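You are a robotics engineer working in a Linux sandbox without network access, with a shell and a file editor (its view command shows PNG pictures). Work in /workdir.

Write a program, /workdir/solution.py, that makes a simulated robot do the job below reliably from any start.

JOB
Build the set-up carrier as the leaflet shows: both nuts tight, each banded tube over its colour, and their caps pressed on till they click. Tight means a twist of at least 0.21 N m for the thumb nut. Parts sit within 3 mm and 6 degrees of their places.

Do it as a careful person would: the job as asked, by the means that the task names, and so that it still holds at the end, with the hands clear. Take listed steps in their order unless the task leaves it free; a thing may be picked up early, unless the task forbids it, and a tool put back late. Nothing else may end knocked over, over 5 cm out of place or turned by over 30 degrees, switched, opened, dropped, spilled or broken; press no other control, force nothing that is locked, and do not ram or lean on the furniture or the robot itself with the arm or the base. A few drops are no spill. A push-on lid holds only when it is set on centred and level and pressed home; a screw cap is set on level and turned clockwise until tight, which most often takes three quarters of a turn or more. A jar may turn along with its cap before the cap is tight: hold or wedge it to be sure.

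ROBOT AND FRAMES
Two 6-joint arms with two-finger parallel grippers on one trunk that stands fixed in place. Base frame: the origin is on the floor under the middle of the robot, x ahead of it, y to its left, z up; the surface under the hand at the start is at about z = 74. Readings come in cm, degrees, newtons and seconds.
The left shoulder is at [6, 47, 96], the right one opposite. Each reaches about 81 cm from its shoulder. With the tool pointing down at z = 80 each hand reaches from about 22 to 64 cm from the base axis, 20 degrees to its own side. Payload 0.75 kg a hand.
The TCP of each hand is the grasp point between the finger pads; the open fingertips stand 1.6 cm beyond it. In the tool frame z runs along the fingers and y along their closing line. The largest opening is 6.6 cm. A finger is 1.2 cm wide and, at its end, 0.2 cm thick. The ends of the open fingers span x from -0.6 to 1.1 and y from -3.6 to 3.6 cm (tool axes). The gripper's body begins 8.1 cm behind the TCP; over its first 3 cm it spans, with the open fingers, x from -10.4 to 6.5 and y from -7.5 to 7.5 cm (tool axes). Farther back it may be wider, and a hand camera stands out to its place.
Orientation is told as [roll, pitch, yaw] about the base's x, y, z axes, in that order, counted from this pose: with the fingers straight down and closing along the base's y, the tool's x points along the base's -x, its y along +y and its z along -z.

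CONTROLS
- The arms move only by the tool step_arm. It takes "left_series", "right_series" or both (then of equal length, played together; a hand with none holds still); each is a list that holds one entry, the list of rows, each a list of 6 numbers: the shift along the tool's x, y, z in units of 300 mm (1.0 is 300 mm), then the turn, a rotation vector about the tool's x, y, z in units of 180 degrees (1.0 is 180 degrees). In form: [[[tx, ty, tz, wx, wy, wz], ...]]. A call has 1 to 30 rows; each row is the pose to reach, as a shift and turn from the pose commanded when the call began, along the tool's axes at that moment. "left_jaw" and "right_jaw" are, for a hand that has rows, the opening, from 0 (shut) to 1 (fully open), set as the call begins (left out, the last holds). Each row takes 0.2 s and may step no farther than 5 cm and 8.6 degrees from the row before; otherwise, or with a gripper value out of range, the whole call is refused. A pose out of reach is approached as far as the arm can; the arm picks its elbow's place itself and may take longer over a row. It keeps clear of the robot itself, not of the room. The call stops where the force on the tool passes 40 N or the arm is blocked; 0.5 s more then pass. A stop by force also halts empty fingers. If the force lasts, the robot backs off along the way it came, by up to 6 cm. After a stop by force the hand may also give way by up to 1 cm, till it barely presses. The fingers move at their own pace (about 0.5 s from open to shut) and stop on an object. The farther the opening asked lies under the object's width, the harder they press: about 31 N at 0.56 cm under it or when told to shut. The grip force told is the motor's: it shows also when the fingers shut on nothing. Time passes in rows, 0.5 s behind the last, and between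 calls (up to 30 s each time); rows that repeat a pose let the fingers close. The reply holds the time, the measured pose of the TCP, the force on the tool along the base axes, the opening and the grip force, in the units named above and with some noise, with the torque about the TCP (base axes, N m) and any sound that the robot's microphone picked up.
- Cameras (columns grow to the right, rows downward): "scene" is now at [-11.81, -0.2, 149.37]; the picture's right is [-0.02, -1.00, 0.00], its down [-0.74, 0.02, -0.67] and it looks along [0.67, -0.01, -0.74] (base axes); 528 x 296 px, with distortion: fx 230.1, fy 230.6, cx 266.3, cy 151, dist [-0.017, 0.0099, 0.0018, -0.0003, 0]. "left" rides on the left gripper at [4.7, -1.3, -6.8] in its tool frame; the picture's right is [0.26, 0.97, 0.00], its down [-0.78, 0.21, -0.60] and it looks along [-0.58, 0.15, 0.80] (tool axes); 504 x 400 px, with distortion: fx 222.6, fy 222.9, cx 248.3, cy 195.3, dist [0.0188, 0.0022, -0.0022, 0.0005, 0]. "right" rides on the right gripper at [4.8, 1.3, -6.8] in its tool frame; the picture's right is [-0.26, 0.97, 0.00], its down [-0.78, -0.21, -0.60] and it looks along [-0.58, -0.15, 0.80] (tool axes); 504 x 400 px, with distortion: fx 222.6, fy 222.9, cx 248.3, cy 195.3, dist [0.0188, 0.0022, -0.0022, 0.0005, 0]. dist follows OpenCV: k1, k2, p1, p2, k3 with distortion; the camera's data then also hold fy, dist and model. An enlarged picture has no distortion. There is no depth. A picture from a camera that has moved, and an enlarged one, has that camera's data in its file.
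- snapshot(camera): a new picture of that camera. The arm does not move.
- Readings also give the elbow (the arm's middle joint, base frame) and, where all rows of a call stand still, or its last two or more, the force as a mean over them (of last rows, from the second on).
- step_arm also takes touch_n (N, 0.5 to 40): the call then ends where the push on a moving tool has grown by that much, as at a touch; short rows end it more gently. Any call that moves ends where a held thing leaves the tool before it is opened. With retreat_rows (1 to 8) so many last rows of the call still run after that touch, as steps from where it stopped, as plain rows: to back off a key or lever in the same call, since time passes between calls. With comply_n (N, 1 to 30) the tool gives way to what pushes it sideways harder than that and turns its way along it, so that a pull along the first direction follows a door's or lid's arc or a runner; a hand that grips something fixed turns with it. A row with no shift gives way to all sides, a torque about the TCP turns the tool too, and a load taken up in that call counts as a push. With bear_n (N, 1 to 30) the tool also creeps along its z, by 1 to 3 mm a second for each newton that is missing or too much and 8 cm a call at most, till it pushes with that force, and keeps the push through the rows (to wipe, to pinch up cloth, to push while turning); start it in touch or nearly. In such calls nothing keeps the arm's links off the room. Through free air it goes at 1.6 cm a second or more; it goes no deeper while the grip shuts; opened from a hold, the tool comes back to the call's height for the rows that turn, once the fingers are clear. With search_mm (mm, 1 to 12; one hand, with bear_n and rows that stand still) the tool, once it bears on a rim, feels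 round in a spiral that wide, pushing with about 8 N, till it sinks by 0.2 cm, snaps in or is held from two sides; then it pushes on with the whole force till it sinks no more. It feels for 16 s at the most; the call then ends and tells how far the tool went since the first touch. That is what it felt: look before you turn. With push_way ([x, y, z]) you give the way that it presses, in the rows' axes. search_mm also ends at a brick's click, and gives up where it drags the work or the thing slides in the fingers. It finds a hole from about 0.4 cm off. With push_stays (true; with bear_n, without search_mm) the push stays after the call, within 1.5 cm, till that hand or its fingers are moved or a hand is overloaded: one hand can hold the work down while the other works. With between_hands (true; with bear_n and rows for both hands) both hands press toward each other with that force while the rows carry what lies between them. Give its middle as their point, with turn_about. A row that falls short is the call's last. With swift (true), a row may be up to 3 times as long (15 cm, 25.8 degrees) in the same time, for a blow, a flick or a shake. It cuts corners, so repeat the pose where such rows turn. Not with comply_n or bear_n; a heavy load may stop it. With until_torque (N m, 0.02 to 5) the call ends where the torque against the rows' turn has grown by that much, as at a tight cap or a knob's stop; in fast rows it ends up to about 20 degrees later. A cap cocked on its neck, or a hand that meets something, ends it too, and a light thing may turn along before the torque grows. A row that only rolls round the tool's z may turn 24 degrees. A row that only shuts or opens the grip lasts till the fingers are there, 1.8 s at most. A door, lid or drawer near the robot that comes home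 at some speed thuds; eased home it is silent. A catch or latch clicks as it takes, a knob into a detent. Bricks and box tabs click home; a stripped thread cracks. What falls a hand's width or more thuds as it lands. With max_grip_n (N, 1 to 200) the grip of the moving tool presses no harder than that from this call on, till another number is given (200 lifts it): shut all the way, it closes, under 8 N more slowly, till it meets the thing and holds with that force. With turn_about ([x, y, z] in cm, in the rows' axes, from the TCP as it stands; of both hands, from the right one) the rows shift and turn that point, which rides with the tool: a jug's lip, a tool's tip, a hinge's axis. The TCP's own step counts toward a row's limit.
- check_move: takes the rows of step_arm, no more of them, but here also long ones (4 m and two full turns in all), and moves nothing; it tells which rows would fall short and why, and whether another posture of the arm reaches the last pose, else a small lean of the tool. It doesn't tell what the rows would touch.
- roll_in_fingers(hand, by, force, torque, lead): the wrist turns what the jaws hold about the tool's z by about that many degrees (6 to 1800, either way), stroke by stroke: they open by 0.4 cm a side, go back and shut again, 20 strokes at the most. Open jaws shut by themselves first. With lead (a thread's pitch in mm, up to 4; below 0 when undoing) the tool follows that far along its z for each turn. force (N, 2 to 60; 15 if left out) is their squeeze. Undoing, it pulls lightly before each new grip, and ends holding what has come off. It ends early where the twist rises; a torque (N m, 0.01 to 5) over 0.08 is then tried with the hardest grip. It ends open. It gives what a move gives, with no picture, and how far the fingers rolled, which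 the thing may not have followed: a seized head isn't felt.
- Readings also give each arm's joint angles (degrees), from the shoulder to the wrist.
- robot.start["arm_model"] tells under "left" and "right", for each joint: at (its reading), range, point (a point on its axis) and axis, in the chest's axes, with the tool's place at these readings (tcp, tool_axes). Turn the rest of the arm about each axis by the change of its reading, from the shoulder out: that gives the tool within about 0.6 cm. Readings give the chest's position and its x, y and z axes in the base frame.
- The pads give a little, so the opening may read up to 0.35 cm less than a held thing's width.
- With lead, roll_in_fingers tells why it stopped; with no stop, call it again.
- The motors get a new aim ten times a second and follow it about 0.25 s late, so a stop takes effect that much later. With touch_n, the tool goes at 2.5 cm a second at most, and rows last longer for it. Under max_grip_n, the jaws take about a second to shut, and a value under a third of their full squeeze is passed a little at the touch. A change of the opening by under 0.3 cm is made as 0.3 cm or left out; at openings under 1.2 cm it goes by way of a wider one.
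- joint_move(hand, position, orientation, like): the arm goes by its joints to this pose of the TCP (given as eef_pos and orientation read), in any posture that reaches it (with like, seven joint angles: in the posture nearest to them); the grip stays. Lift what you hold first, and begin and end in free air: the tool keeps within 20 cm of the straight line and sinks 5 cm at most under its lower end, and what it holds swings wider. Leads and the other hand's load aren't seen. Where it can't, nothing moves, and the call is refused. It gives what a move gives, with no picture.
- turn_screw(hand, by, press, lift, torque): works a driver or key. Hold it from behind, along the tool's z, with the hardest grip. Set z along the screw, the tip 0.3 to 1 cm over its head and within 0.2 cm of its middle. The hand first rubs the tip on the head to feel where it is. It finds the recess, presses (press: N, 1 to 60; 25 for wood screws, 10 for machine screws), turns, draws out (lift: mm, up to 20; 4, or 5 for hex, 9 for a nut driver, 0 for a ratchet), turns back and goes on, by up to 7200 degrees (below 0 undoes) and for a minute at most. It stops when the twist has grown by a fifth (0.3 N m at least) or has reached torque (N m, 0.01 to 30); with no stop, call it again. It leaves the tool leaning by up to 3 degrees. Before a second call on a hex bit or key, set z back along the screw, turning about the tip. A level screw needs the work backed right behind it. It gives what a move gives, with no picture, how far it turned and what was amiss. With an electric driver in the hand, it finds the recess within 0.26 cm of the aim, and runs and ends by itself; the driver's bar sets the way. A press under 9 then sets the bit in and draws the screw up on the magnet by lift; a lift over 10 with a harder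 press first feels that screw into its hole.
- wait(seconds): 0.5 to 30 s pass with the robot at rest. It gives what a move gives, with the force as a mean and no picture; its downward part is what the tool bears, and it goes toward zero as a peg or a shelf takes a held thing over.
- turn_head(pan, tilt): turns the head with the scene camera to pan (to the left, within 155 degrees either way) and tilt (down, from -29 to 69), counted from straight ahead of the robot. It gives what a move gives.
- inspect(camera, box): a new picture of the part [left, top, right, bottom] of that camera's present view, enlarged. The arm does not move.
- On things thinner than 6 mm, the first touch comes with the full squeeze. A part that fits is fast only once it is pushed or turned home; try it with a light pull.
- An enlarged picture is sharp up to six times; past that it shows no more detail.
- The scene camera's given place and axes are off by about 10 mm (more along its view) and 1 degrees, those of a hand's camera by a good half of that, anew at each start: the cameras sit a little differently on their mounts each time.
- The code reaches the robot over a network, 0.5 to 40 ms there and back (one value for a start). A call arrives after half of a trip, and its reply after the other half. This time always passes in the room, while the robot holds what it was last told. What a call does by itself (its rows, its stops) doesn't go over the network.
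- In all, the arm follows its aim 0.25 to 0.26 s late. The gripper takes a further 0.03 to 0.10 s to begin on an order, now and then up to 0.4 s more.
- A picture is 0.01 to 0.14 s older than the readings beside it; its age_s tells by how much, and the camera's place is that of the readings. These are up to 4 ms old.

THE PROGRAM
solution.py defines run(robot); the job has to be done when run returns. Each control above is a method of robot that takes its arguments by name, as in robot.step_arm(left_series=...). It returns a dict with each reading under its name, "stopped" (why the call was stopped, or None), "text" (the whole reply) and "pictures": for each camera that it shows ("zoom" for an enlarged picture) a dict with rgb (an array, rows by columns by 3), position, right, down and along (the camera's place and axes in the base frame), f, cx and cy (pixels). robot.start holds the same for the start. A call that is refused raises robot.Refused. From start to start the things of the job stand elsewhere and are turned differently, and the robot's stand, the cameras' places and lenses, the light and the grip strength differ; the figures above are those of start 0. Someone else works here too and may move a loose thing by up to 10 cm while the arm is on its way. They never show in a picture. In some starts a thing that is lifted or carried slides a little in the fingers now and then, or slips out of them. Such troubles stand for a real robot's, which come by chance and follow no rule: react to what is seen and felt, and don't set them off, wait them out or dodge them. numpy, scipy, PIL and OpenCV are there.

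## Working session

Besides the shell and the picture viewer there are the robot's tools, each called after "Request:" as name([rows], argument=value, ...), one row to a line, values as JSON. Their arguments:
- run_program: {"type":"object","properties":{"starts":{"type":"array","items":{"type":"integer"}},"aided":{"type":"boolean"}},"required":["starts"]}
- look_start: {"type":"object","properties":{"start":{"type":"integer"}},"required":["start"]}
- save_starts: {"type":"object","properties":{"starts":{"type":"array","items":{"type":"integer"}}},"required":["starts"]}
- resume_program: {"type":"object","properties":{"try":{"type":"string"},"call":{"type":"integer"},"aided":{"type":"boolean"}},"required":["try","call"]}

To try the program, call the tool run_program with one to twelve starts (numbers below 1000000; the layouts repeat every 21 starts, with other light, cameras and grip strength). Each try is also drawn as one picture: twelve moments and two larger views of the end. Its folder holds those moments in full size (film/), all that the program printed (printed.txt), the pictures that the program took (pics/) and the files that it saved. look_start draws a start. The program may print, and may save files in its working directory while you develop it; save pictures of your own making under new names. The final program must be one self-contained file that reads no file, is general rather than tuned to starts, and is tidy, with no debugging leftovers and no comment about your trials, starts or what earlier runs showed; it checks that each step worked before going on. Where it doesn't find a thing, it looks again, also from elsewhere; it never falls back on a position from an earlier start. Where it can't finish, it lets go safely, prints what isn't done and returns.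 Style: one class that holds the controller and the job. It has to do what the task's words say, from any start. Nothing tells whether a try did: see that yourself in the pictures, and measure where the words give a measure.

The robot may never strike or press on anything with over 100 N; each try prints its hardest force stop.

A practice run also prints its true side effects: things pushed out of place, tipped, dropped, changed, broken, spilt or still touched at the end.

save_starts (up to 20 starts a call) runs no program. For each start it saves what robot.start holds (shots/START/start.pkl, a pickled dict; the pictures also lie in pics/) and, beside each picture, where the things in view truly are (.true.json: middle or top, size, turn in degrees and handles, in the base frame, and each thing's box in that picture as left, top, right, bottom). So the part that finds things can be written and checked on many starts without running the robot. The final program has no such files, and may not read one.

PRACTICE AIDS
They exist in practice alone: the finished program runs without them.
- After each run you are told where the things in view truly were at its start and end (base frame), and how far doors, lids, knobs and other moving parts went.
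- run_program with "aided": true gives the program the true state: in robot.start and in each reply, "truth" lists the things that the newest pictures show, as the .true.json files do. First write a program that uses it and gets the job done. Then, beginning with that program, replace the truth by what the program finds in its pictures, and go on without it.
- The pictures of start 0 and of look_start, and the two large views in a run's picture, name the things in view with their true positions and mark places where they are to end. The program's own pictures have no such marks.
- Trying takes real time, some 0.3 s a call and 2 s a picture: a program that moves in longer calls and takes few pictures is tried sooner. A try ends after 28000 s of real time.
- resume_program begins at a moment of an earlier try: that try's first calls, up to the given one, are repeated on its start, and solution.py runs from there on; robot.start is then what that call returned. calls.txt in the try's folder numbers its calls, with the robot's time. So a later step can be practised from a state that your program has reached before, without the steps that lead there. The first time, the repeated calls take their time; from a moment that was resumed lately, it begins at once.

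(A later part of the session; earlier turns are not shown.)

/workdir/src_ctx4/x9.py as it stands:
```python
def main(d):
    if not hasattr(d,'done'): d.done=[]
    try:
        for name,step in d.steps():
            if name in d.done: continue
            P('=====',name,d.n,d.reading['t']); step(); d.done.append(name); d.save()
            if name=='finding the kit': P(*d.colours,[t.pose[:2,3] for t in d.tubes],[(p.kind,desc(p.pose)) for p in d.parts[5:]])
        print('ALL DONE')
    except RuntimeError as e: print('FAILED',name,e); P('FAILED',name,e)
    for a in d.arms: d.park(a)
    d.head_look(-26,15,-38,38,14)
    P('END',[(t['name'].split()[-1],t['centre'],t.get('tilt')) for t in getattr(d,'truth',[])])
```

```bash
cd /workdir; cat src/d_grasp.py
```

```text
    # ---- Planning how a part gets to its place

    def holds(self, arm, part, pose, rock=0, solids=None):
        """For each way to hold the part (lean, level): the cost and tool pose of the best that is free at a pose.
        With rock, the part may be tilted by that much, so that the tool leans less."""
        spec, heading = HOLDS[part.kind], self.heading(arm, pose[:3, 3])
        radius, rest = SHAPES[part.kind].drums[0][0], upright(pose[:3, 2])
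        ways = []
        for lean in LEANS:
            eased = np.clip(np.clip(lean, -20, 34), lean - rock, lean + rock)
            for swing in range(-165, 181, 15) if abs(abs(eased) - tilt(pose)) < 60 else ():
                axes = rest @ leaning(heading + swing, eased)
                axis = axes @ leaning(0, lean)[2]
                foot = pose[:3, 3] + Z * radius * abs(np.sin((lean - eased) * DEG))
                for rank, level in enumerate(spec.levels if axes[2, 2] < -0.5 else ()):
                    tool = frame(foot + level * axis - axes @ PAD, axes)
                    stretch = self.stretch(arm, tool)
                    if 22 < stretch < REACH - 0.4 and self.stretch(arm, shifted(tool, Z * spec.rise)) < REACH - 0.1:
                        cost = (0.8 * rank + ramp(stretch, 56.5, 59.6) ** 2 + abs(swing) / 70 + abs(lean - eased) / 10
                                + 5 * (1 + axes[2, 2]) + 2 * abs(axes[2, 1]) + 2 * max(axes[2, 0], 0))
                        ways.append(Bag(key=(lean, level), tool=tool, cost=cost, pose=frame(foot, upright(axis)), rest=pose))
        best = {}
        if ways:
            room = self.clearance(arm, [w.tool for w in ways], spec.width + 1.1, solids or self.solids(part))
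            for way, least, crowding in zip(ways, room.min(1), np.exp(-np.maximum(room, 0) / 0.4).sum(1)):
                way.cost += 0.2 * crowding + 100 * (least < 0.1)
                way.cost += 2 * sum(length((way.tool - pose)[:3] * (1, 1, 1, 0.2)) < 0.7 for pose in self.shunned)
            for way in sorted(ways, key=lambda w: w.cost):
                if way.cost < 100 and way.key not in best and self.reaches(arm, way.tool):
                    best[way.key] = way
        return best

    @staticmethod
    def matched(arm, takes, leaves):
        """The cheapest transfer with the same hold at both ends, or None."""
        plans = [Bag(arm=arm, take=takes[key].tool, leave=way.tool, goal=way.pose, rest=way.rest, onto=None,
                     cost=takes[key].cost + way.cost) for key, way in leaves.items() if key in takes]
        return min(plans, key=lambda p: p.cost, default=None)

    def free_seats(self):
        """The cups and holders that have no tube in them."""
        seats = [(0, y, TUBE_SEAT) for y in PINS] + [apply(self.board, (x, y, 0)) for x, y in HOLDERS]
        return [frame(seat) for seat in seats
                if all(tube.place == "lost" or length(tube.pose[:3, 3] - seat) > 2.5 for tube in self.tubes)]

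    def stations(self, part, arms):
        """Places on the board, within the reach of these arms, where a part can be set down to be taken anew."""
        radius = max(max(SHAPES[part.kind].drums)[0], height(part.kind) / 2 - 0.25)
        x, y = np.mgrid[BOARD[0] + radius + 0.85:BOARD[1] - radius - 1:0.5, -30:31].reshape(2, -1)
        points = np.c_[x, y, np.full_like(x, 1.4)]
        room = distance(self.solids(part)[1:], points, 9.0) - radius
        far = np.max([np.linalg.norm((points - self.shoulder(arm))[:, :2], axis=1) for arm in arms], 0)
        cost = (np.maximum(far, 54) / 4 - 1.5 * np.minimum(room, 3) + 100 * (room < 0.8)
                + 0.03 * np.linalg.norm(points - part.pose[:3, 3], axis=1))
        places = []
        while cost.min() < 100 and len(places) < 3:
            places.append(frame(points[cost.argmin()] * (1, 1, 0)))
            cost[np.linalg.norm(points - points[cost.argmin()], axis=1) < 5] = 200
        return places

    def shut_in(self, part):
        """Whether what is built before a loose part's turn will keep the hands from it."""
        later = [("cup", (0, y, BED)) for y in PINS] + [("plate", PLATE_REST if part.kind == "cup" else Z * PLATE_SEAT)]
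        later += [("tube", (0, y, TUBE_SEAT) if part.kind == "cap" else (*xy, 0)) for y, xy in zip(PINS, HOLDERS)]
        solids = self.fixed_solids() + [s for kind, place in later for s in part_solids(kind, frame(place))]
        pose = frame(middle(part) * (1, 1, 0))
        return len({lean for arm in self.arms for lean, _ in self.holds(arm, part, pose, solids=solids)}) < 2

    def plan(self, part, goal):
        """The next transfer that brings a part nearer to its goal: straight there, or to a station."""
        takes = {arm.name: self.holds(arm, part, part.pose) for arm in self.arms}
        leaves = {arm.name: self.holds(arm, part, goal) for arm in self.arms}
        plans = []
        for arm in self.arms:
            direct = self.matched(arm, takes[arm.name], leaves[arm.name])
            if direct:
                direct.final = True
                plans.append(direct)
        least = min((way.cost for ways in leaves.values() for way in ways.values()), default=0)
        for first in self.arms:
            start = min((way.cost for way in takes[first.name].values()), default=None)
            for second in self.arms:
                if start is None or not leaves[second.name] or any(p.cost < start + least + 4.5 for p in plans):
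                    continue
                for station in self.free_seats() if part.kind == "tube" else self.stations(part, (first, second)):
                    there = self.matched(first, takes[first.name], self.holds(first, part, station, HOLDS[part.kind].rock))
                    onward = there and self.matched(second, self.holds(second, part, station), leaves[second.name])
                    if onward:
                        there.final, there.cost = False, there.cost + onward.cost + 3
                        plans.append(there)
                        if part.kind != "tube":
                            break
        if not plans and tilt(part.pose) > 45:
            plans = [plan for arm in self.arms for plan in self.turnings(arm, part, takes[arm.name])]
        return min(plans, key=lambda p: p.cost, default=None)

    def turnings(self, arm, part, takes):
        """Transfers that lay an upset part on its side in such a way that it can be stood up from there."""
        for station in self.stations(part, [arm]) if takes else ():
            standing = self.holds(arm, part, station, HOLDS[part.kind].rock)
            centre = apply(station, Z * max(SHAPES[part.kind].drums)[0])
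            for swing in (0, 45, -45):
                axis = -turn(Z * (self.heading(arm, centre) + swing) * DEG) @ X
                lying = self.holds(arm, part, frame(centre - axis * height(part.kind) / 2, upright(axis)))
                there, onward = self.matched(arm, takes, lying), self.matched(arm, lying, standing)
                if there and onward:
                    there.final, there.cost = False, there.cost + onward.cost + 10
                    yield there

    # ---- Taking and leaving parts

    def vantage(self, arm, tool, back=7.0, opening=6.6):
        """A free pose from which the hand's camera looks at what the tool would grip."""
        ways = (unit(0.3 * Z - tool[:3, 2]), unit(1.5 * Z - tool[:3, 2]), Z)
        poses = [self.drawn_in(arm, shifted(tool, way * (back + more))) for more in (0, 2, 4, 7) for way in ways]
        free = self.clearance(arm, poses, opening, self.solids()).min(1) > 0.6
        free &= ~pierced(self.body(), (poses @ arm.mount)[:, :3, 3], apply(tool, PAD) - 2.5 * X)
        return poses[free.argmax() if free.any() else -1]

    def side_views(self, arm, point):
        """Two pictures of a point, from its left and its right."""
        views = []
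        for swing in (50, -50):
            axes = leaning(self.heading(arm, point) + swing, 12)
            self.travel(arm, self.vantage(arm, frame(point, axes)), 6.6)
            views.append(self.look(arm))
        return views

    def approach(self, part, goal):
        """Brings a hand over a loose part and measures it. Gives the plan for it, or None."""
        for _ in range(4):
            plan, was = self.plan(part, goal), middle(part)
            arm = plan.arm if plan else min(self.arms, key=lambda a: length(self.shoulder(a) - was))
            take = plan.take if plan else frame(was, leaning(self.heading(arm, was), 20))
            self.travel(arm, self.vantage(arm, take), 6.6)
            views = [self.look(arm)]
            self.track(views[0])
            if length(middle(part) - was) > 2.5:
                continue
            if part.place != "loose":
                seen = part.place != "lost" and self.confirm(part, views)
            else:
                seen = (self.place_by(part, views) and part.flat
                        or self.place_by(part, views + self.side_views(arm, middle(part))))
            if not seen:
                self.shunned.append(take)
                self.forget(part)
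                return None
            plan = self.plan(part, goal)
            if not plan or plan.arm is arm:
                return plan
        return None

    def take(self, part, plan):
        """Grips a part as planned and lifts it clear; tells whether the hand has it."""
        arm, spec = plan.arm, HOLDS[part.kind]
        up = unit(Z - plan.take[:3, 1] * plan.take[2, 1])
        top = max(solid.high[2] for solid in part_solids(part.kind, part.pose))
        rise = up * (top + 1.6 - apply(plan.take, PAD)[2]) / up[2]
        self.travel(arm, shifted(plan.take, rise), spec.width + 1.2)
        if part.place == "loose":
            view, was = self.look(arm), part.pose
            prior = firmness(np.eye(3), (0.3, 0.3, 0.003), 0.03) if part.flat else firmness(np.eye(3), 0.06, 2)
            fit = self.fit_part(part, [view], was, was, prior)
            if fit.score < 0.5 or length(gap(fit.pose, was)[:3]) > 0.7:
                self.shunned.append(plan.take)
                self.track(view)
                return False
            part.pose, plan.take = fit.pose, shifted(plan.take, gap(fit.pose, was)[:3])
        self.settle(arm, shifted(plan.take, rise), PAD, 0.2, 0.6, 2, 3)
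        self.glide(arm, shifted(plan.take, 0.15 * up), 0.8)
        self.settle(arm, plan.take, PAD, 0.12, 0.1, 2, 4)
        self.set_jaw(arm, 0, 5)
        if abs(arm.opening - spec.width + 0.1) > 0.55:
            self.shunned.append(plan.take)
            self.let_go(arm, spec.width + 1.2, rise)
            return False
        grip = inverse(self.tool(arm)) @ part.pose
        grip = frame(grip[:3, 3] * (1, 0, 1), upright(unit(grip[:3, 2] * (1, 0, 1))))
        return self.lift(plan, part, grip, 2 if part.place == "loose" else 4.2 if part.pose[2, 3] < 1 else 6.2)

    def lift(self, plan, part, grip, by):
        """Raises a gripped part by so much, going on if it slides; tells whether the hand still has it."""
        arm, level = plan.arm, middle(part)[2] + by
        arm.source = Bag(arm=arm, leave=plan.take, goal=part.pose, rest=part.pose, onto=None)
        arm.held, arm.grip, part.place = part, grip, "held"
        for _ in range(3):
            self.glide(arm, shifted(self.tool(arm), Z * max(level - middle(part)[2], 1.5)), 0.8)
            if not self.holding(arm) or self.check_grip(arm) and middle(part)[2] > level - 0.9:
                break
        return self.holding(arm)

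    def holding(self, arm):
        """Whether the fingers still have the part; if not, it is given up as lost."""
        if arm.held and arm.opening < min(HOLDS[arm.held.kind].width - 1, 3):
            self.forget(arm.held)
            arm.held = None
        return arm.held is not None

    def check_grip(self, arm):
        """Measures how the part sits in the fingers; gives the picture if it shows the part there."""
        if not self.holding(arm):
            return None
        part, view = arm.held, self.look(arm)
        guess, axes = view.tool @ arm.grip, view.tool[:3, :3]
        fit = self.fit_part(part, [view], guess, guess, firmness(axes, (0.15, 0.05, 0.15), (1, 3, 1)))
        if fit.score < 0.68 or length(gap(fit.pose, guess)[:3]) > 0.2:
            pad = view.tool @ frame(PAD)
            slides = np.arange(0, 3.6, 0.7) if part.kind == "tube" else (-0.3, 0, 0.4, 0.8)
            swings = (0, 5, -5, 11, -11) if part.kind in ("tube", "plate") else (0, 15, -15)
            starts = [shifted(pad @ frame(axes=turn(Y * swing * DEG)) @ inverse(pad) @ guess, -Z * slide)
                      for slide in slides for swing in swings]
            fits = [self.fit_part(part, [view], s, s, firmness(axes, (0.4, 0.05, 0.4), (2, 10, 2))) for s in starts]
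            fit = max([fit] + fits, key=lambda f: f.score + 0.06 * (f is fit))
        arm.fit = fit
        if fit.score < 0.45:
            return None
        part.pose, arm.grip = fit.pose, inverse(view.tool) @ fit.pose
        return view

    @staticmethod
    def tool_for(plan, rise=0.0, offset=np.zeros(6)):
        """The tool's pose that brings the held part over its goal; a round part may turn about its axis."""
        grip, like, goal = plan.arm.grip, plan.leave[:3, :3], shifted(nudged(plan.goal, offset), Z * rise)
        if plan.arm.held.kind == "plate":
            return goal @ inverse(grip)
        carried = like @ grip[:3, :3]
        axes = carried @ upright(goal[:3, 2] @ carried) @ grip[:3, :3].T
        return frame(goal[:3, 3] - axes @ grip[:3, 3], axes)

    def align(self, plan, rise, angle=1.0):
        """Carries the held part to just over its goal and lines it up; tells whether it is there."""
        arm, miss = plan.arm, None
        self.travel(arm, self.drawn_in(arm, self.tool_for(plan, rise + 1.2 + HOLDS[arm.held.kind].slide)))
        for _ in range(4):
            view = self.check_grip(arm)
            if not view:
                return False
            if plan.onto and self.confirm(plan.onto, [view]):
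                plan.goal = plan.onto.pose @ frame(Z * (CAP_SEAT - TUBE_SEAT))
            if miss is not None and length(gap(plan.goal, arm.held.pose)[:3] - miss) < 0.12:
                break
            self.settle(arm, self.tool_for(plan, rise), arm.grip[:3, 3], 0.12, 0.25, angle, 5)
            if self.holding(arm):
                miss = gap(plan.goal, arm.held.pose)[:3]
        return self.holding(arm)

    def lower(self, plan, stop=0.0, patience=6):
        """Feels the held part down to its goal; where it catches, lifts it a little and tries again.
        Tells how far over the goal it has stopped."""
        arm, offset, stuck, steps = plan.arm, np.zeros(6), 0, 0
        lowest = above = arm.held.pose[2, 3] - plan.goal[2, 3]
        while stuck < patience and above > stop + (0.3 if stuck else 0.15):
            aside = 0.1 * (stuck > 2) * np.r_[unit(self.random.randn(2)), 0, 0, 0, 0]
            aim = max(above - (0.6 if steps < 3 else 1.0), stop - 0.1) - 0.04 * stuck
            for rise in ([above + 0.3, aim] if stuck else [aim]):
                self.glide(arm, self.tool_for(plan, rise, offset + aside), 0.5, free=False)
                if not self.holding(arm):
                    return above
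            miss = gap(plan.goal, arm.held.pose) + aside
            offset[:2] = np.clip(offset[:2] + 0.4 * miss[:2], -0.6, 0.6)
            offset[5] = np.clip(offset[5] + 0.4 * miss[5], -DEG, DEG) * (arm.held.kind == "plate")
            above = -miss[2]
            stuck, lowest, steps = (0, above, steps + 1) if above < lowest - 0.2 else (stuck + 1, lowest, steps)
        return above

    def insert(self, plan, stop=0.0, angle=1.0):
        """Brings the held part down to a stop over its goal; tells whether it has got there."""
        arm = plan.arm
        rise = min(HOLDS[arm.held.kind].rise, plan.goal[2, 3] + 2.7)
        for _ in range(4):
            if self.holding(arm) and self.align(plan, rise, angle) and self.lower(plan, stop) < stop + 0.4:
                if self.check_grip(arm) and arm.held.pose[2, 3] - plan.goal[2, 3] < stop + 0.45:
                    return True
        return False

    def let_go(self, arm, opening, away):
        self.set_jaw(arm, opening)
        if arm.held:
            arm.held.place, arm.held.flat, arm.held = "loose", False, None
        self.glide(arm, shifted(self.tool(arm), away), 0.8)

    def seated(self, arm, part, goal, sways=False):
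        """Looks whether a part that has been let go sits at its goal; a cap sways with its tube."""
        for back in (3, 2):
            self.travel(arm, self.vantage(arm, self.tool(arm), back), 6.6)
            fit = self.fit_part(part, [self.look(arm)], goal, goal, firmness(np.eye(3), (0.3, 0.3, 0.15), 3))
            miss = gap(fit.pose, goal)
            part.pose, arm.fit = fit.pose, fit
            if fit.share > 0.5 and length(miss[:2]) < 0.3 + 0.6 * sways and abs(miss[2]) < 0.3 and tilt(fit.pose) < 6:
                self.forget(part)
                part.place, part.pose = "set", fit.pose if sways else goal
                self.parts.append(part)
                return True
        return False
```

```bash
cd /workdir; cat src/e_job.py; cat src/z_dev.py src/x9.py; cat mk.sh ed.py dev/sum.py
```

```text
    # ---- The job

    def choose(self, kind, goal):
        """The loose part of a kind that is easiest to bring to the goal."""
        if not self.loose(kind):
            self.search(kind)
        parts = self.loose(kind)
        if not parts:
            raise RuntimeError(f"no further {kind} is to be found")
        nearest = min(parts, key=lambda p: length((middle(p) - goal[:3, 3])[:2]))
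        if length((middle(nearest) - goal[:3, 3])[:2]) < 4.5:
            return nearest
        return min(parts, key=lambda p: getattr(self.plan(p, goal), "cost", 99) - 20 * self.shut_in(p))

    def set_down(self, plan):
        """Leaves the held part at a station, or where it came from."""
        arm, part = plan.arm, plan.arm.held
        if part.kind == "tube" and tilt(plan.goal) < 30:
            self.fit_tube(plan)
        else:
            self.align(plan, 0.6, 2)
        if self.holding(arm):
            self.lower(plan, patience=2)
            self.let_go(arm, HOLDS[part.kind].width + 1.4, Z * 3)
            part.pose = plan.rest

    def bring(self, pick, goal, fit_in):
        """Takes the part that pick() names to the goal, by way of stations if need be, till fit_in() succeeds."""
        for _ in range(12):
            part = pick(goal)
            plan = self.approach(part, goal)
            if plan and self.take(part, plan):
                if not plan.final:
                    self.set_down(plan)
                elif fit_in(plan):
                    return part
                elif self.holding(plan.arm):
                    self.set_down(plan.arm.source)
            if part.place == "lost":
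                self.survey()
        raise RuntimeError(f"a {part.kind} does not go into its place")

    def fit_cup(self, plan):
        arm, cup = plan.arm, plan.arm.held
        if not self.insert(plan) and arm.held:
            return False
        self.let_go(arm, 5.0, Z * 3)
        return self.seated(arm, cup, plan.goal)

    def place_cup(self, y):
        self.bring(partial(self.choose, "cup"), frame((0, y, BED)), self.fit_cup)

    def plate_plan(self, goal):
        """How to carry the plate: across its width, near its middle, as low over the cups as the hand can go."""
        plans, solids = [], self.solids(self.plate)
        drops = np.arange(0, 2.3, 0.25)
        for arm in self.arms:
            for off in (0, 1, 2, 3, -1.5):
                for lean in range(0, 40, 3):
                    axes = leaning(-90 * arm.sign, lean)
                    hold = frame((0, off * arm.sign, 0.3) - axes @ (0.3, 0, 0.6), axes)
                    hold[2, 3] += max(0.19 - apply(self.plate.pose @ hold, TIP)[2], 0)
                    take, leave = self.plate.pose @ hold, goal @ hold
                    if not all(self.reaches(arm, shifted(p, Z * z), 0.1) for p in (take, leave) for z in (0, 6)):
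                        continue
                    free = self.clearance(arm, [take] + [shifted(leave, Z * z) for z in drops], 6.6, solids).min(1) > 0.05
                    if free[0] and free[-1]:
                        drop = drops[free[1:].argmax()]
                        cost = 0.5 * abs(off) + 2 * drop + lean / 30 + ramp(self.stretch(arm, leave), 56.5, 59.6) ** 2
                        plans.append(Bag(arm=arm, take=take, leave=leave, goal=goal, onto=None, drop=drop, cost=cost))
        return min(plans, key=lambda p: p.cost, default=None)

    def take_plate(self, plan):
        """Grips and lifts the plate if it is seen where the plan has it; tells whether the hand has it."""
        arm, plate = plan.arm, self.plate
        self.travel(arm, shifted(plan.take, Z * 3), 6.6)
        prior = firmness(np.eye(3), 0.6, 3)
        fit = self.fit_part(plate, [self.look(arm)], plate.pose, plate.pose, prior, (18, 12, 8, 5, 3, 2.5))
        self.fit = fit
        if fit.share < 0.5:
            self.forget(plate)
            return False
        if length(gap(fit.pose, plate.pose) * np.repeat([1, 8], 3)) > 0.3:
            plate.pose, plate.place = fit.pose, "loose"
            return False
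        self.settle(arm, shifted(plan.take, Z * 1.8), PAD, 0.12, 0.4, 1, 4)
        self.glide(arm, plan.take, 0.6)
        self.settle(arm, plan.take, PAD, 0.12, 0.15, 1, 4)
        self.set_jaw(arm, 0, 5)
        return self.lift(plan, plate, inverse(self.tool(arm)) @ plate.pose, 2)

    def place_plate(self):
        plate, goal = self.plate, frame(Z * PLATE_SEAT)
        for _ in range(10):
            if plate.place == "lost":
                self.find_plate()
            if length(gap(plate.pose, goal)[:3]) < 1:
                self.travel(self.right, self.within_reach(self.right, (-5, -6, 14), self.heading(self.right, 0 * Z), 20))
                if self.seated(self.right, plate, goal):
                    return
            plan = self.plate_plan(goal)
            if not plan:
                self.forget(plate)
            elif self.take_plate(plan):
                self.insert(plan, plan.drop, 0.6)
                if self.holding(plan.arm) and plate.pose[2, 3] > BED + height("cup") - 0.6:
                    self.set_down(plan.arm.source)
                    continue
                self.let_go(plan.arm, 6.6, Z * 5.5)
                if self.seated(plan.arm, plate, goal):
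                    return
                self.forget(plate)
        raise RuntimeError("the keeper plate does not go into its place")

    def fit_nut(self, plan):
        arm, nut = plan.arm, plan.arm.held
        if not self.insert(plan, 0.05) and arm.held:
            return False
        self.let_go(arm, 3.9, Z * 2)
        return self.seated(arm, nut, plan.goal)

    def stroke_plan(self, nut, goal):
        """The arm and the tool's poses for the longest free clockwise stroke round a nut on its stud."""
        solids, plans = self.solids(nut), []
        for arm in self.arms:
            yaws = self.heading(arm, goal[:3, 3]) + np.arange(165, -166, -NOTCH)
            for lean in (0, 6, 12, 18, 22, 24, 26, 28, 31, 35, 39, 43, 47):
                pad = goal[:3, 3] + Z * (1.1 + 0.35 * ramp(lean, 12, 24))
                poses = [frame(pad - axes @ PAD, axes) for axes in (leaning(yaw, lean) for yaw in yaws)]
                room, first = self.clearance(arm, poses, 3.9, solids).min(1), 0
                for last, pose in enumerate(poses):
                    free = room[last] > 0.08 and self.reaches(arm, pose, 0.1)
                    first = max(first, last - int(180 / NOTCH)) if free else last + 1
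                    sweep = (last - first) * NOTCH
                    if sweep > 20:
                        worth = (12 * np.log(sweep) + min(sweep, 50) - lean / 3
                                 + 10 * min(room[first:last + 1].min(), 0.45))
                        plans.append((worth, arm, poses[first:last:2] + [pose]))
        if not plans:
            raise RuntimeError("no hand can turn the nut")
        return max(plans, key=lambda p: p[0])[1:]

    def stroke(self, arm, poses, torque):
        """Grips the nut, turns it through the poses or up to a torque, and goes back open.
        Tells how far the nut was turned and whether the torque was reached."""
        self.settle(arm, poses[0], PAD, 0.17, 0.2, 2, 4)
        self.set_jaw(arm, 0)
        if not 2.4 < arm.opening < 3.2:
            self.set_jaw(arm, 3.9)
            return 0.0, False
        self.follow(arm, [self.joints(arm, p) for p in poses[1:]], free=False, spin=7.8, until_torque=torque)
        reached = any(w in (self.reading["stopped"] or "") for w in ("torque", "twist", "asked"))
        last = int(np.argmin([length(gap(p, self.tool(arm))[3:]) for p in poses]))
        self.set_jaw(arm, 3.9, 3)
        self.follow(arm, [self.joints(arm, shifted(p, Z * 0.1)) for p in poses[last::-1]], spin=7.8)
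        return 2 * NOTCH * last, reached

    def tighten(self, nut, goal):
        """Runs a nut down stroke by stroke till it is seen to be down and has twice withstood the torque."""
        arm, poses = self.stroke_plan(nut, goal)
        above, firm, unseen, turned = nut.pose[2, 3] - goal[2, 3], 0, np.inf, 0.0
        self.travel(arm, shifted(poses[0], Z * (above + 1.5)), 3.9)
        while turned < 3200:
            if unseen > 450 or firm:
                start = shifted(goal, Z * above)
                fit = self.fit_part(nut, [self.look(arm)], start, start, firmness(np.eye(3), (0.02, 0.02, 1), 1))
                if fit.score > 0.5:
                    above, unseen = max(fit.pose[2, 3] - goal[2, 3], 0), 0
                    nut.pose = shifted(goal, Z * above)
                if firm >= 2 and above < 0.2:
                    break
            angle, reached = self.stroke(arm, [shifted(p, Z * (above - 0.08)) for p in poses], 0.3)
            above, firm = max(above - NUT_PITCH * angle / 360, 0), (firm + 1) * reached
            unseen, turned = unseen + max(angle, 30), turned + max(angle, 30)
        self.glide(arm, shifted(self.tool(arm), Z * 4))
        if nut.pose[2, 3] > goal[2, 3] + 0.2:
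            raise RuntimeError("a nut does not run down")
        if firm < 2:
            self.doubts.append("the fingers slip on a nut before its torque is confirmed")

    def place_nut(self, y):
        nut = self.bring(partial(self.choose, "nut"), frame((0, y, NUT_SEAT + NUT_RUN)), self.fit_nut)
        self.tighten(nut, frame((0, y, NUT_SEAT)))

    def tube_for(self, goal):
        tube = self.tubes[PINS.index(goal[1, 3])]
        if tube.place == "lost":
            self.find_tube(tube)
        return tube

    def fit_tube(self, plan):
        arm, tube = plan.arm, plan.arm.held
        if not self.insert(plan, angle=0.8) and arm.held:
            return False
        self.let_go(arm, 3.9, Z * 5.5)
        if not self.seated(arm, tube, plan.goal):
            self.forget(tube)
        return tube.place == "set"

    def place_tube(self, y):
        self.bring(self.tube_for, frame((0, y, TUBE_SEAT)), self.fit_tube)

    def fit_cap(self, plan):
        arm, cap = plan.arm, plan.arm.held
        plan.onto = min(self.tubes, key=lambda tube: length(gap(tube.pose, plan.goal)[:2]))
        self.clicked = False
        if not self.insert(plan, 0.12) and arm.held and not self.clicked:
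            return False
        if arm.held and not self.clicked:
            self.press(arm, arm.grip[:3, 3])
        self.let_go(arm, 3.9, Z * 3)
        for _ in range(3):
            if not self.seated(arm, cap, plan.goal, True) and not self.clicked:
                return False
            if self.clicked:
                cap.place = "set"
                return True
            self.push_home(arm, cap)
        cap.place = "loose"
        return False

    def push_home(self, arm, cap):
        """Presses a cap that sits on its tube with the shut fingertips."""
        top = apply(cap.pose, Z * height("cap"))
        for lean in range(4, 50, 3):
            axes = leaning(self.heading(arm, top), lean)
            pose = frame(top - axes @ TIP, axes)
            if self.reaches(arm, shifted(pose, Z), 1.5):
                self.travel(arm, shifted(pose, Z * 2), 0.0)
                self.look(arm)
                self.settle(arm, shifted(pose, Z * 0.5), TIP)
                self.settle(arm, shifted(pose, Z * 0.1), TIP, rounds=4)
                self.press(arm, TIP)
                self.glide(arm, shifted(self.tool(arm), Z * 3))
                return

    def place_cap(self, y):
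        self.bring(partial(self.choose, "cap"), frame((0, y, CAP_SEAT)), self.fit_cap)

    def make_way(self):
        """Sets the nuts and caps that would be shut in later down where they stay within reach."""
        self.survey()
        for part in self.loose("nut", "cap"):
            arms = [arm for arm in self.arms if self.shut_in(part) and self.holds(arm, part, part.pose)]
            for station in self.stations(part, arms[-1:])[:1] if arms else ():
                plan = self.approach(part, station)
                if plan and self.take(part, plan):
                    self.set_down(plan)

    def prepare(self):
        self.find_board()
        self.tubes = self.match_colours()
        for arm in self.arms[::-1]:
            self.calibrate(arm)
        self.make_way()

    def look_over(self):
        """Checks with the hands clear that every part is still in its place."""
        view = self.head_look(-5, 5, -19, 19, 15)
        for part in self.parts:
            fit = self.fit_part(part, [view], part.pose, part.pose, firmness(np.eye(3), (0.3, 0.3, 0.1), 2))
            self.over.append((part.kind, round(fit.score, 2), round(length(gap(fit.pose, part.pose)[:3]), 2)))
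            if fit.score < 0.35 or length(gap(fit.pose, part.pose)[:3]) > 0.7:
                self.doubts.append(f"a {part.kind} is not seen in its place")

    def steps(self):
        steps = [("finding the kit", self.prepare)]
        steps += [(f"cup {i + 1}", partial(self.place_cup, y)) for i, y in enumerate(PINS)][::-1]
        steps += [("keeper plate", self.place_plate)]
        steps += [(f"nut {i + 1}", partial(self.place_nut, y)) for i, y in enumerate(STUDS)]
        steps += [("making way", self.make_way)]
        steps += [(f"tube {i + 1}", partial(self.place_tube, y)) for i, y in enumerate(PINS)]
        steps += [(f"cap {i + 1}", partial(self.place_cap, y)) for i, y in enumerate(PINS)]
        return steps + [("final check", self.look_over)]

    def withdraw(self):
        """Puts back what a hand still holds and takes both hands clear."""
        for arm in self.arms:
            try:
                if self.holding(arm):
                    self.set_down(arm.source)
                self.park(arm)
            except self.failures as failure:
                self.set_jaw(arm, 6.6)
                print(f"The {arm.name} hand has let go where it is: {failure}.")

    def build(self):
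        steps = self.steps()
        try:
            while steps:
                steps[0][1]()
                del steps[0]
        except self.failures as failure:
            print(f"Stopped: {failure}. Not done: {', '.join(name for name, _ in steps)}.")
            self.withdraw()
        for doubt in self.doubts:
            print(f"Not confirmed: {doubt}.")
        if not steps and not self.doubts:
            print("The carrier is built.")

import pickle, time, traceback
np.set_printoptions(suppress=True, linewidth=220, precision=2)
_f = open('out.txt', 'w'); LOG = open('log.pks', 'wb')
def P(*a): print(*[round(float(x), 2) if isinstance(x, (float, np.floating)) else x for x in a], file=_f, flush=True)
def dots(im, view, rows, col, sc):
    uv, ok = project(view, rows[:, :3])
    for u in uv[ok]: cv2.circle(im, tuple(np.round(((u + .5) * sc - .5) * 8).astype(int)), 6, col, -1, cv2.LINE_AA, 3)
def desc(pose): return f"{pose[:3,3].round(2)} ax{(pose[:2,2]/DEG).round(1)} t{tilt(pose):.0f}"
class Dev(CarrierBuilder):
    over = []
    n = 0; log = []; t0 = time.time()
    def call(s, control, **k):
        r = super().call(control, **k); s.n += 1
        s.log.append((control, k, r)); LOG.write(pickle.dumps((s.n, control, k, r))); LOG.flush()
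        if r.get('truth'): s.truth = r['truth']
        if 'left_eef_pos' in r:
            ex = [l for l in r['text'].split('\n') if not l.startswith(('left_', 'right_', 'chest', 'head pan', 't:', 'left joints allow', 'right joints allow', 'stops so far'))]
            if ex or r['stopped']: P('   #', s.n, control, r['stopped'], '|', ' | '.join(l for l in ex if l != r['stopped']))
        return r
    def dump(s, view, tag, extra=(), marks=True):
        sc = 1.5; im = cv2.resize(np.clip(view.rgb, 0, 255).astype(np.uint8), None, fx=sc, fy=sc, interpolation=cv2.INTER_CUBIC); eye = view.pose[:3, 3]
        if marks: dots(im, view, s.landmarks(view, eye)[::2], (255, 0, 255), sc)
        for kind, pose in extra:
            rows = part_edges(kind, pose, eye); dots(im, view, rows[~pierced(part_solids(kind, pose) + view.fingers, rows[:, :3], eye)], (0, 255, 255), sc)
        cv2.imwrite(f'o{getattr(view,"n",s.n):04d}_{tag}.jpg', im[..., ::-1])
    def snap(s, arm):
        v = super().snap(arm); v.n = s.n; return v
    def look(s, arm, view=None, tries=1):
        s.slid = []; st = arm.state.copy(); v = super().look(arm, view, tries); g = gap(v.tool, s.tool(arm, v.q, st))
        if v.fit.share < 0.45 or length(g[:3]) > 0.25 or len(s.slid) == 1: P('  look', *s.slid[:len(s.slid) == 1], v.n, arm.name[0], f'{v.fit.share:.2f}/{v.fit.sought:.0f}', v.tool[:3, 3].round(1), 'd', g[:3], g[3:] / DEG)
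        s.lastview = v
        if v.fit.share < 0.45: s.dump(v, 'look')
        return v
    def follow_carrier(s, *a):
        r = super().follow_carrier(*a)
        if r: P('  SLID', s.n, *[np.round(x, 2) for x in s.slid], [apply(inverse(s.board), (0, y, 0))[:2] for y in STUDS], [(t['centre'], t['yaw']) for t in getattr(s, 'truth', []) if t['name'] == 'set-up carrier'])
        return r
    def take_plate(s, plan):
        was = s.plate.pose; r = super().take_plate(plan); P('  take_plate', s.n, r, s.fit.share, gap(s.fit.pose, was) / np.repeat([1, DEG], 3)); return r
    def find_plate(s):
        try: super().find_plate()
        finally: P('  FIND plate', s.n, s.fit.share, desc(s.fit.pose), s.true('plate', s.fit.pose))
    def find_tube(s, tube):
        try: super().find_tube(tube)
        finally: P('  FIND tube', s.n, tube.place, desc(tube.pose), s.true('tube', tube.pose))
    def push_home(s, *a):
        P('  PUSH HOME', s.n); return super().push_home(*a)
    def head_look(s, *a, **k):
        v = super().head_look(*a, **k); v.n = s.n; P('  head', s.n, v.fit.share); s.dump(v, 'head'); return v
    def fit_loose(s, part, views):
        f = super().fit_loose(part, views); P('  loose', part.kind, len(views), desc(f.pose), 'flat' if tilt(f.pose)<.2 else 'TILTED', f.score, f.share, s.true(part.kind, f.pose))
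        for v in views: s.dump(v, f'{part.kind}{len(s.parts)}', [(part.kind, f.pose)], False)
        return f
    def check_grip(s, arm):
        part = arm.held; g0 = arm.grip; r = super().check_grip(arm)
        if arm.held:
            g = gap(arm.grip, g0); P('  grip', s.n, bool(r), arm.fit.score, arm.fit.share, 'o', arm.opening, 'in', arm.grip[:3, 3], 'd', g[:3], (arm.grip[:3, 2] - g0[:3, 2]) / DEG, 'sp', arm.fit.spread[:3], desc(part.pose), s.true(part.kind, part.pose)); s.dump(s.lastview, 'grip', [(part.kind, part.pose)])
        else: P('  grip LOST', s.n, arm.opening)
        return r
    def plan(s, part, goal):
        t = time.process_time(); p = super().plan(part, goal)
        def yl(T): return f"yaw{np.arctan2(-T[0,1],T[1,1])/DEG:.0f} lean{np.arcsin(-T[2,0])/DEG:.0f} roll{np.arcsin(T[2,1])/DEG:.0f} z{apply(T,PAD)[2]:.2f} st{s.stretch(p.arm,T):.1f}"
        P(' plan', part.kind, desc(part.pose), '->', *((p.arm.name, yl(p.take), '|', yl(p.leave), p.goal[:3, 3], p.final, p.cost) if p else (None,)), time.process_time() - t)
        return p
    def lower(s, plan, *a, **k):
        s.trace = []; r = super().lower(plan, *a, **k); P('  lower', ' '.join('(%.2f %.2f %.2f|%.0f)' % (*(p[:3, 3] - plan.goal[:3, 3]), f) for p, f in s.trace)); s.show(plan.arm, '   end'); return r
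    trace = []
    def glide(s, arm, *a, **k):
        r = super().glide(arm, *a, **k)
        if arm.held: s.trace.append((arm.held.pose, arm.force[2]))
        return r
    def seated(s, arm, part, goal, *a, **k):
        r = super().seated(arm, part, goal, *a, **k); f = arm.fit; P(' SEATED', s.n, part.kind, r, desc(f.pose), f.score, f.share, s.true(part.kind, f.pose)); s.dump(s.lastview, 'seated', [(part.kind, f.pose)]); return r
    def confirm(s, tube, views):
        r = super().confirm(tube, views); P('  confirm', s.n, r, s.fit.share, desc(s.fit.pose), 'top', apply(tube.pose, Z * 11), s.true('tube', s.fit.pose)); s.dump(views[-1], 'tube', [('tube', s.fit.pose)]); return r
    pressing = None
    def press(s, arm, point, *a, **k):
        s.pressing = (point, apply(s.tool(arm), point), []); r = super().press(arm, point, *a, **k); P('  press', s.n, r, ' '.join(s.pressing[2])); s.pressing = None; return r
    def play(s, arm, *a, **k):
        r = super().play(arm, *a, **k)
        if s.pressing: s.pressing[2].append('(%.2f %.2f %.2f|%.0f)' % (*(apply(s.tool(arm), s.pressing[0]) - s.pressing[1]), arm.force[2]))
        return r
    def stroke(s, arm, poses, torque):
        n = len(s.log); r = super().stroke(arm, poses, torque); t = [l[2] for l in s.log[n:] if 'until_torque' in l[1]]
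        P('  stroke', s.n, len(s.log) - n, r, apply(poses[0], PAD)[2] - 4.27, *([t[0][arm.name + k] for k in ('_wrist_torque', '_wrist_force', '_opening')] if t else ())); return r
    def stroke_plan(s, nut, goal):
        a, p = super().stroke_plan(nut, goal); P(' strokes', a.name, len(p), 180 - tilt(p[0]), [round(np.arctan2(-T[0,1],T[1,1])/DEG) for T in (p[0], p[-1])]); return a, p
    def save(s, **extra):
        pickle.dump(({k: v for k, v in s.__dict__.items() if k not in ('robot', 'lastview', 'failures')}, extra), open(f'state{s.n}.pkl', 'wb')); P('SAVED', s.n)
    def true(s, kind, pose):
        T = getattr(s, 'truth', None)
        if not T: return ''
        if not hasattr(s, 'org'):
            s.org = np.r_[np.round(((s.origin[:2, 3] - s.left.state[12:14]) - 4) / 5) * 5 + 4, 74.9]
        m = middle(Bag(kind=kind, pose=inverse(s.board) @ pose)); c = [t for t in T if t['name'].endswith(kind)]
        if not c: return ''
        t = min(c, key=lambda t: length(t['centre'] - s.org - m)); return f"ERR {m - (t['centre'] - s.org)} true t{t['tilt']}"
    def settle(s, arm, pose, point=(0, 0, 1), *a, **k):
        n = s.n; m0 = apply(s.tool(arm), point) - apply(pose, point); r = super().settle(arm, pose, point, *a, **k)
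        if not r or s.n - n > 4: P('  settle', s.n, r, s.n - n, m0, '->', apply(s.tool(arm), point) - apply(pose, point), gap(s.tool(arm), pose)[3:] / DEG)
        return r
    def show(s, arm, tag=''):
        P(tag, s.n, 't', s.reading['t'], s.tool(arm)[:3, 3], 'F', arm.force, s.reading[arm.name + '_wrist_torque'], 'o', arm.opening, s.reading[arm.name + '_grasp_force'], desc(arm.held.pose) if arm.held else '')
def run(robot):
    if 'RESUME' in globals():
        d = Dev.__new__(Dev); st, extra = min((pickle.load(open('/workdir/runs/' + r, 'rb')) for r in RESUME), key=lambda x: abs(x[0]['reading']['t'] - robot.start.get('t', 0)) if 't' in robot.start else min(length(np.array(x[0]['reading'][c + '_eef_pos']) - p['position']) + 0 for c, p in robot.start['pictures'].items()) % 8.2); d.__dict__.update(st); d.robot = robot; d.extra = extra; d.failures = (RuntimeError, ValueError, robot.Refused); d.__dict__.setdefault('shunned', []); d.__dict__.setdefault('doubts', [])
    else: d = Dev(robot)
    try: main(d)
    except Exception: P(traceback.format_exc()); print(traceback.format_exc()[-400:])
    finally:
        P('real', time.time() - d.t0, 'cpu', time.process_time(), 'calls', d.n)
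        LOG.write(pickle.dumps((0, 'start', {}, robot.start))); LOG.flush()
def main(d):
    if not hasattr(d,'done'): d.done=[]
    steps=CarrierBuilder.steps(d)
    def wrap(name,step):
        def f():
            P('=====',name,d.n,d.reading['t'])
            try: step()
            except Exception as e: P('FAILED',name,traceback.format_exc()[-600:]); raise
            d.done.append(name); d.save()
            if name=='finding the kit': P([t.pose[:2,3] for t in d.tubes],[(p.kind,desc(p.pose)) for p in d.parts[5:]])
        return name,f
    Dev.steps=lambda s: [wrap(*x) for x in steps if x[0] not in d.done]
    d.build(); P('OVER',d.over)
    P('END',[(t['name'].split()[-1],t['centre'],t.get('tilt')) for t in getattr(d,'truth',[])])
cd /workdir/src; if [ -n "$1" ]; then cat [a-h]_*.py z_dev.py $1.py > ../solution.py; else cat [a-h]_*.py > ../solution.py; fi; cd ..; python3 -m py_compile solution.py; python3 undef.py
def sub(f,a,b,n=1):
    s=open(f).read(); assert s.count(a)>=1,(f,a); open(f,'w').write(s.replace(a,b) if n==0 else s.replace(a,b,n))
def method(f,name,new):
    import re
    s=open(f).read(); m=re.search(r'(    @staticmethod\n)?    def '+name+r'\(.*?(?=\n\n    (def |@|# ----)|\Z)',s,re.S); assert m,(f,name)
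    t=s[:m.start()]+new.strip('\n')+s[m.end():]
    open(f,'w').write(t if t.endswith('\n') else t+'\n')
A,B,C,D,E=['/workdir/src/'+n+'.py' for n in ('a_head','b_core','c_parts','d_grasp','e_job')]; ZD='/workdir/src/z_dev.py'
import sys,re,glob,numpy as np
for f in sorted(sum((glob.glob(f'/workdir/runs/{a}*/out.txt') for a in sys.argv[1:]),[])):
    L=open(f).read().split('\n'); print('##',f.split('/')[-2],[l for l in L if l.startswith('real')][-1:])
    low=0; ns=0
    for l in L:
        show=False
        if l.startswith('  grip'):
            m=re.search(r' d \[(.*?)\] \[(.*?)\]',l)
            show=not m or 'False' in l or np.abs(np.array(m.group(1).split(),float)).max()>0.4 or np.abs(np.array(m.group(2).split(),float)).max()>7
        elif l.startswith('  look'):
            m=re.search(r' d \[(.*?)\]',l); show='JOLT' in l or (np.abs(np.array(m.group(1).split(),float)).max()>0.4 and int(l.split()[1])>32)
        elif l.startswith('   #'): show=not any(w in l for w in('snap','torque grew'))
        elif l.startswith('OVER'):
            o=eval(l[5:].replace('np.float64','').replace('np.float32','')); print('  over',{k:(min(x[1] for x in o if x[0]==k),max(x[2] for x in o if x[0]==k)) for k in {x[0] for x in o}})
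        elif l.startswith(' SEATED'): show='False' in l
        elif l.startswith(' plan'): show='None' in l
        else: show=any(w in l for w in('FAILED','FIND','SLID','PUSH','Error','take_plate')) and not ('take_plate' in l and 'True' in l) or ('confirm' in l and 'False' in l)
        if show and ns<14: print(re.sub(r'\s+',' ',l)[:170]); ns+=1
```

```bash
cd /workdir; ls runs | tail -14; cat dev/hd.py; grep -n "cap 2" -A32 runs/023_start156/out.txt | cut -c1-230 | head -60
```

```text
022_start138
022_start140
023_start127
023_start132
023_start136
023_start152
023_start156
023_start158
023_start162
023_start163
023_start164
023_start165
023_start166
023_start167
import sys; sys.path.insert(0,'/workdir'); sys.path.insert(0,'/workdir/dev')
from rl import *
S=load(); globals().update({k:v for k,v in vars(S).items() if k[0]!="_"})
np.set_printoptions(precision=2,suppress=True,linewidth=200)
def desc(pose): return f"{pose[:3,3].round(2)} ax{(pose[:3,2]).round(2)} t{tilt(pose):.0f}"
def replay(run,n,end):
    d=state(S,run,n); V={}
    for i,c,k,r in read(run):
        if i<=n or i>end: continue
        d.robot=Bag(**{c:lambda **k: r})
        if c=='snapshot' and k['camera']!='scene': V[i]=d.look(getattr(d,k['camera'])); V[i].truth=r.get('truth')
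        else: d.call(c,**k)
    return d,V
def flip(kind,pose): return pose@frame(Z*height(kind),turn(X*np.pi))
237:===== cap 2 513 911.3
238- plan cap [ -6.3  -33.46  -0.  ] ax[ 0. -0.] t0 -> right yaw12 lean16 roll0 z0.85 st32.9 | yaw45 lean16 roll0 z13.45 st58.3 [ 0.   3.1 12.6] True 2.44 0.31
239- plan cap [-10.8  -24.18  -0.  ] ax[ 0. -0.] t0 -> right yaw27 lean16 roll0 z0.85 st31.8 | yaw45 lean16 roll0 z13.45 st58.3 [ 0.   3.1 12.6] True 2.75 0.3
240- plan cap [-19.7 -18.5  -0. ] ax[ 0. -0.] t0 -> right yaw73 lean16 roll0 z0.85 st28.6 | yaw45 lean16 roll0 z13.45 st58.3 [ 0.   3.1 12.6] True 3.08 0.28
241- plan cap [ -6.3  -33.46  -0.  ] ax[ 0. -0.] t0 -> right yaw12 lean16 roll0 z0.85 st32.9 | yaw45 lean16 roll0 z13.45 st58.3 [ 0.   3.1 12.6] True 2.44 0.28
242-  loose cap 1 [ -6.24 -33.51  -0.  ] ax[ 0. -0.] t0 flat 0.8 0.66 ERR [ 0.06 -0.01 -0.  ] true t0
243- plan cap [ -6.24 -33.51  -0.  ] ax[ 0. -0.] t0 -> right yaw11 lean16 roll0 z0.85 st33.0 | yaw45 lean16 roll0 z13.45 st58.3 [ 0.   3.1 12.6] True 2.4 0.3
244-  grip 522 True 0.73 0.57 o 2.62 in [ 0.49 -0.02  1.81] d [-0.14 -0.02 -0.04] [ 3.91 -0.15 -0.97] sp [0.05 0.01 0.04] [ -6.03 -33.52   2.13] ax[-4.1 -0.7] t4 ERR [ 0.12 -0.03 -0.07] true t2
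245-  grip 524 True 0.72 0.54 o 2.62 in [ 0.44 -0.03  1.87] d [-0.05 -0.01  0.06] [ 0.83 -0.04 -0.17] sp [0.04 0.02 0.04] [-0.45  2.8  15.28] ax[-0.6 -0.8] t1 ERR [ 0.04 -0.01 -0.02] true t4
246-  confirm 524 True 0.74 [-0.03  3.1   2.6 ] ax[0.5 0.5] t1 top [ 0.06  3.2  13.6 ] ERR [ 0.02 -0.05  0.  ] true t0
247-  grip 527 True 0.75 0.59 o 2.62 in [ 0.43 -0.04  1.89] d [-0.02 -0.01  0.03] [ 0.2  -0.37 -0.04] sp [0.04 0.02 0.04] [ 0.16  3.17 14.14] ax[-0.3 -0.4] t1 ERR [ 0.06  0.06 -0.16] true t4
248-  confirm 527 True 0.71 [-0.02  3.1   2.6 ] ax[0.4 0.6] t1 top [ 0.07  3.22 13.6 ] ERR [ 0.02 -0.04  0.  ] true t0
249-  lower (-0.30 -0.60 1.19|0) (-0.16 -0.48 1.11|6) (-0.42 -0.57 1.14|0) (-0.13 -0.35 1.09|7) (-0.44 -0.47 1.18|-0) (-0.28 -0.27 1.12|5) (-0.43 -0.40 1.09|2) (-0.29 -0.25 1.11|5) (-0.53 -0.50 1.10|1) (-0.33 -0.32 1.09|7) (-0.45 
250-   end 539 t 946.1 [-0.15  3.09 15.63] F [-3.8 -3.8  7.6] [-0.01, 0.05, 0.05] o 2.6 28.8 [-0.15  3.   13.69] ax[-0.2  0.1] t0
251-  grip 541 True 0.76 0.57 o 2.6 in [ 0.41 -0.04  1.89] d [-0.02 -0.   -0.01] [ 1.27 -0.13 -0.23] sp [0.04 0.02 0.04] [-1.13  1.98 15.02] ax[0.4 0.5] t1 ERR [ 0.08 -0.01 -0.08] true t5
252-  confirm 541 True 0.74 [-0.02  3.1   2.6 ] ax[0.4 0.2] t0 top [ 0.05  3.15 13.6 ] ERR [0.01 0.03 0.  ] true t0
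253-  settle 546 False 5 [-1.17 -1.16  0.92] -> [0.01 0.07 0.34] [ 1.91 -1.81 -0.12]
254-  grip 547 True 0.78 0.64 o 2.6 in [ 0.38 -0.04  1.88] d [-0.03 -0.   -0.01] [ 3.65 -0.05 -0.49] sp [0.03 0.02 0.04] [ 0.06  3.2  14.44] ax[-4.  -4.2] t6 ERR [ 0.11  0.05 -0.07] true t1
255-  confirm 547 True 0.73 [-0.01  3.1   2.6 ] ax[0.3 0.3] t0 top [ 0.04  3.15 13.6 ] ERR [ 0.02  0.03 -0.  ] true t0
256-  lower (-1.12 -1.18 1.15|7) (-1.06 -1.12 0.86|7) (-1.00 -1.02 0.87|14) (-1.27 -1.31 0.86|5) (-1.00 -0.99 0.88|10) (-1.21 -1.18 0.88|7) (-1.01 -0.99 0.83|9) (-1.11 -1.08 0.87|8) (-0.85 -0.81 1.13|15) (-1.29 -1.31 0.96|5) (-0.9
257-   end 571 t 991.4 [-0.94  2.27 15.22] F [-1.5 -1.5 15.1] [-0.06, 0.1, 0.03] o 2.59 28.9 [-0.99  2.13 13.3 ] ax[-1.  -1.1] t1
258-  grip 573 True 0.75 0.59 o 2.59 in [ 0.35 -0.03  1.76] d [-0.03  0.01 -0.12] [ 1.13 -0.27 -0.1 ] sp [0.03 0.02 0.04] [-1.97  1.12 15.07] ax[-0.3 -0.6] t1 ERR [ 0.03  0.01 -0.03] true t8
259-  confirm 573 True 0.74 [-0.    3.11  2.6 ] ax[-0.   0.3] t0 top [-0.01  3.16 13.6 ] ERR [-0.01  0.03  0.  ] true t0
260-  settle 578 False 5 [-1.96 -2.04  0.97] -> [-1.58 -1.65 -0.41] [ 0.48 -0.61 -0.12]
261-  grip 579 True 0.72 0.5 o 2.59 in [0.35 0.   1.71] d [ 0.    0.03 -0.05] [ 0.57 -0.22 -0.04] sp [0.03 0.02 0.05] [-1.64  1.52 13.71] ax[-0.9 -0.7] t1 ERR [0.05 0.02 0.01] true t9
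262-  confirm 579 True 0.75 [0.02 3.13 2.6 ] ax[0.2 0.5] t1 top [ 0.05  3.23 13.6 ] ERR [-0.07 -0.02  0.  ] true t0
263-  lower (-1.83 -1.82 -0.03|2)
264-   end 580 t 999.6 [-1.65  1.59 14.3 ] F [ 0.9 -0.5  2.1] [-0.1, 0.07, 0.01] o 2.59 29.1 [-1.78  1.4  12.57] ax[-0.   0.2] t0
265-  grip 581 True 0.77 0.62 o 2.59 in [0.36 0.02 1.66] d [ 0.01  0.02 -0.05] [ 5.2   0.2  -0.14] sp [0.03 0.01 0.04] [-1.8   1.4  12.61] ax[-3.9 -3.4] t5 ERR [-0.05  0.06  0.  ] true t7
266-  press 584 None (-0.11 -0.28 -0.85|0) (-0.27 -0.42 -1.60|0) (-0.09 -0.20 -1.06|-0)
267- SEATED 590 cap False [ 0.    3.24 12.59] ax[1.4 1.5] t2 0.16 0.32 ERR [-0.08 -6.04 -0.01] true t0
268- plan cap [ 0.    3.24 12.59] ax[1.4 1.5] t2 -> right yaw45 lean21 roll-0 z13.44 st56.6 | yaw45 lean23 roll0 z13.45 st55.8 [ 0.   3.1 12.6] True 1.61 0.26
269-  loose cap 1 [ 0.03  3.61 12.22] ax[ 9.9 -6.3] t12 TILTED 0.16 0.31 ERR [ 0.05 -5.77 -0.4 ] true t0
```

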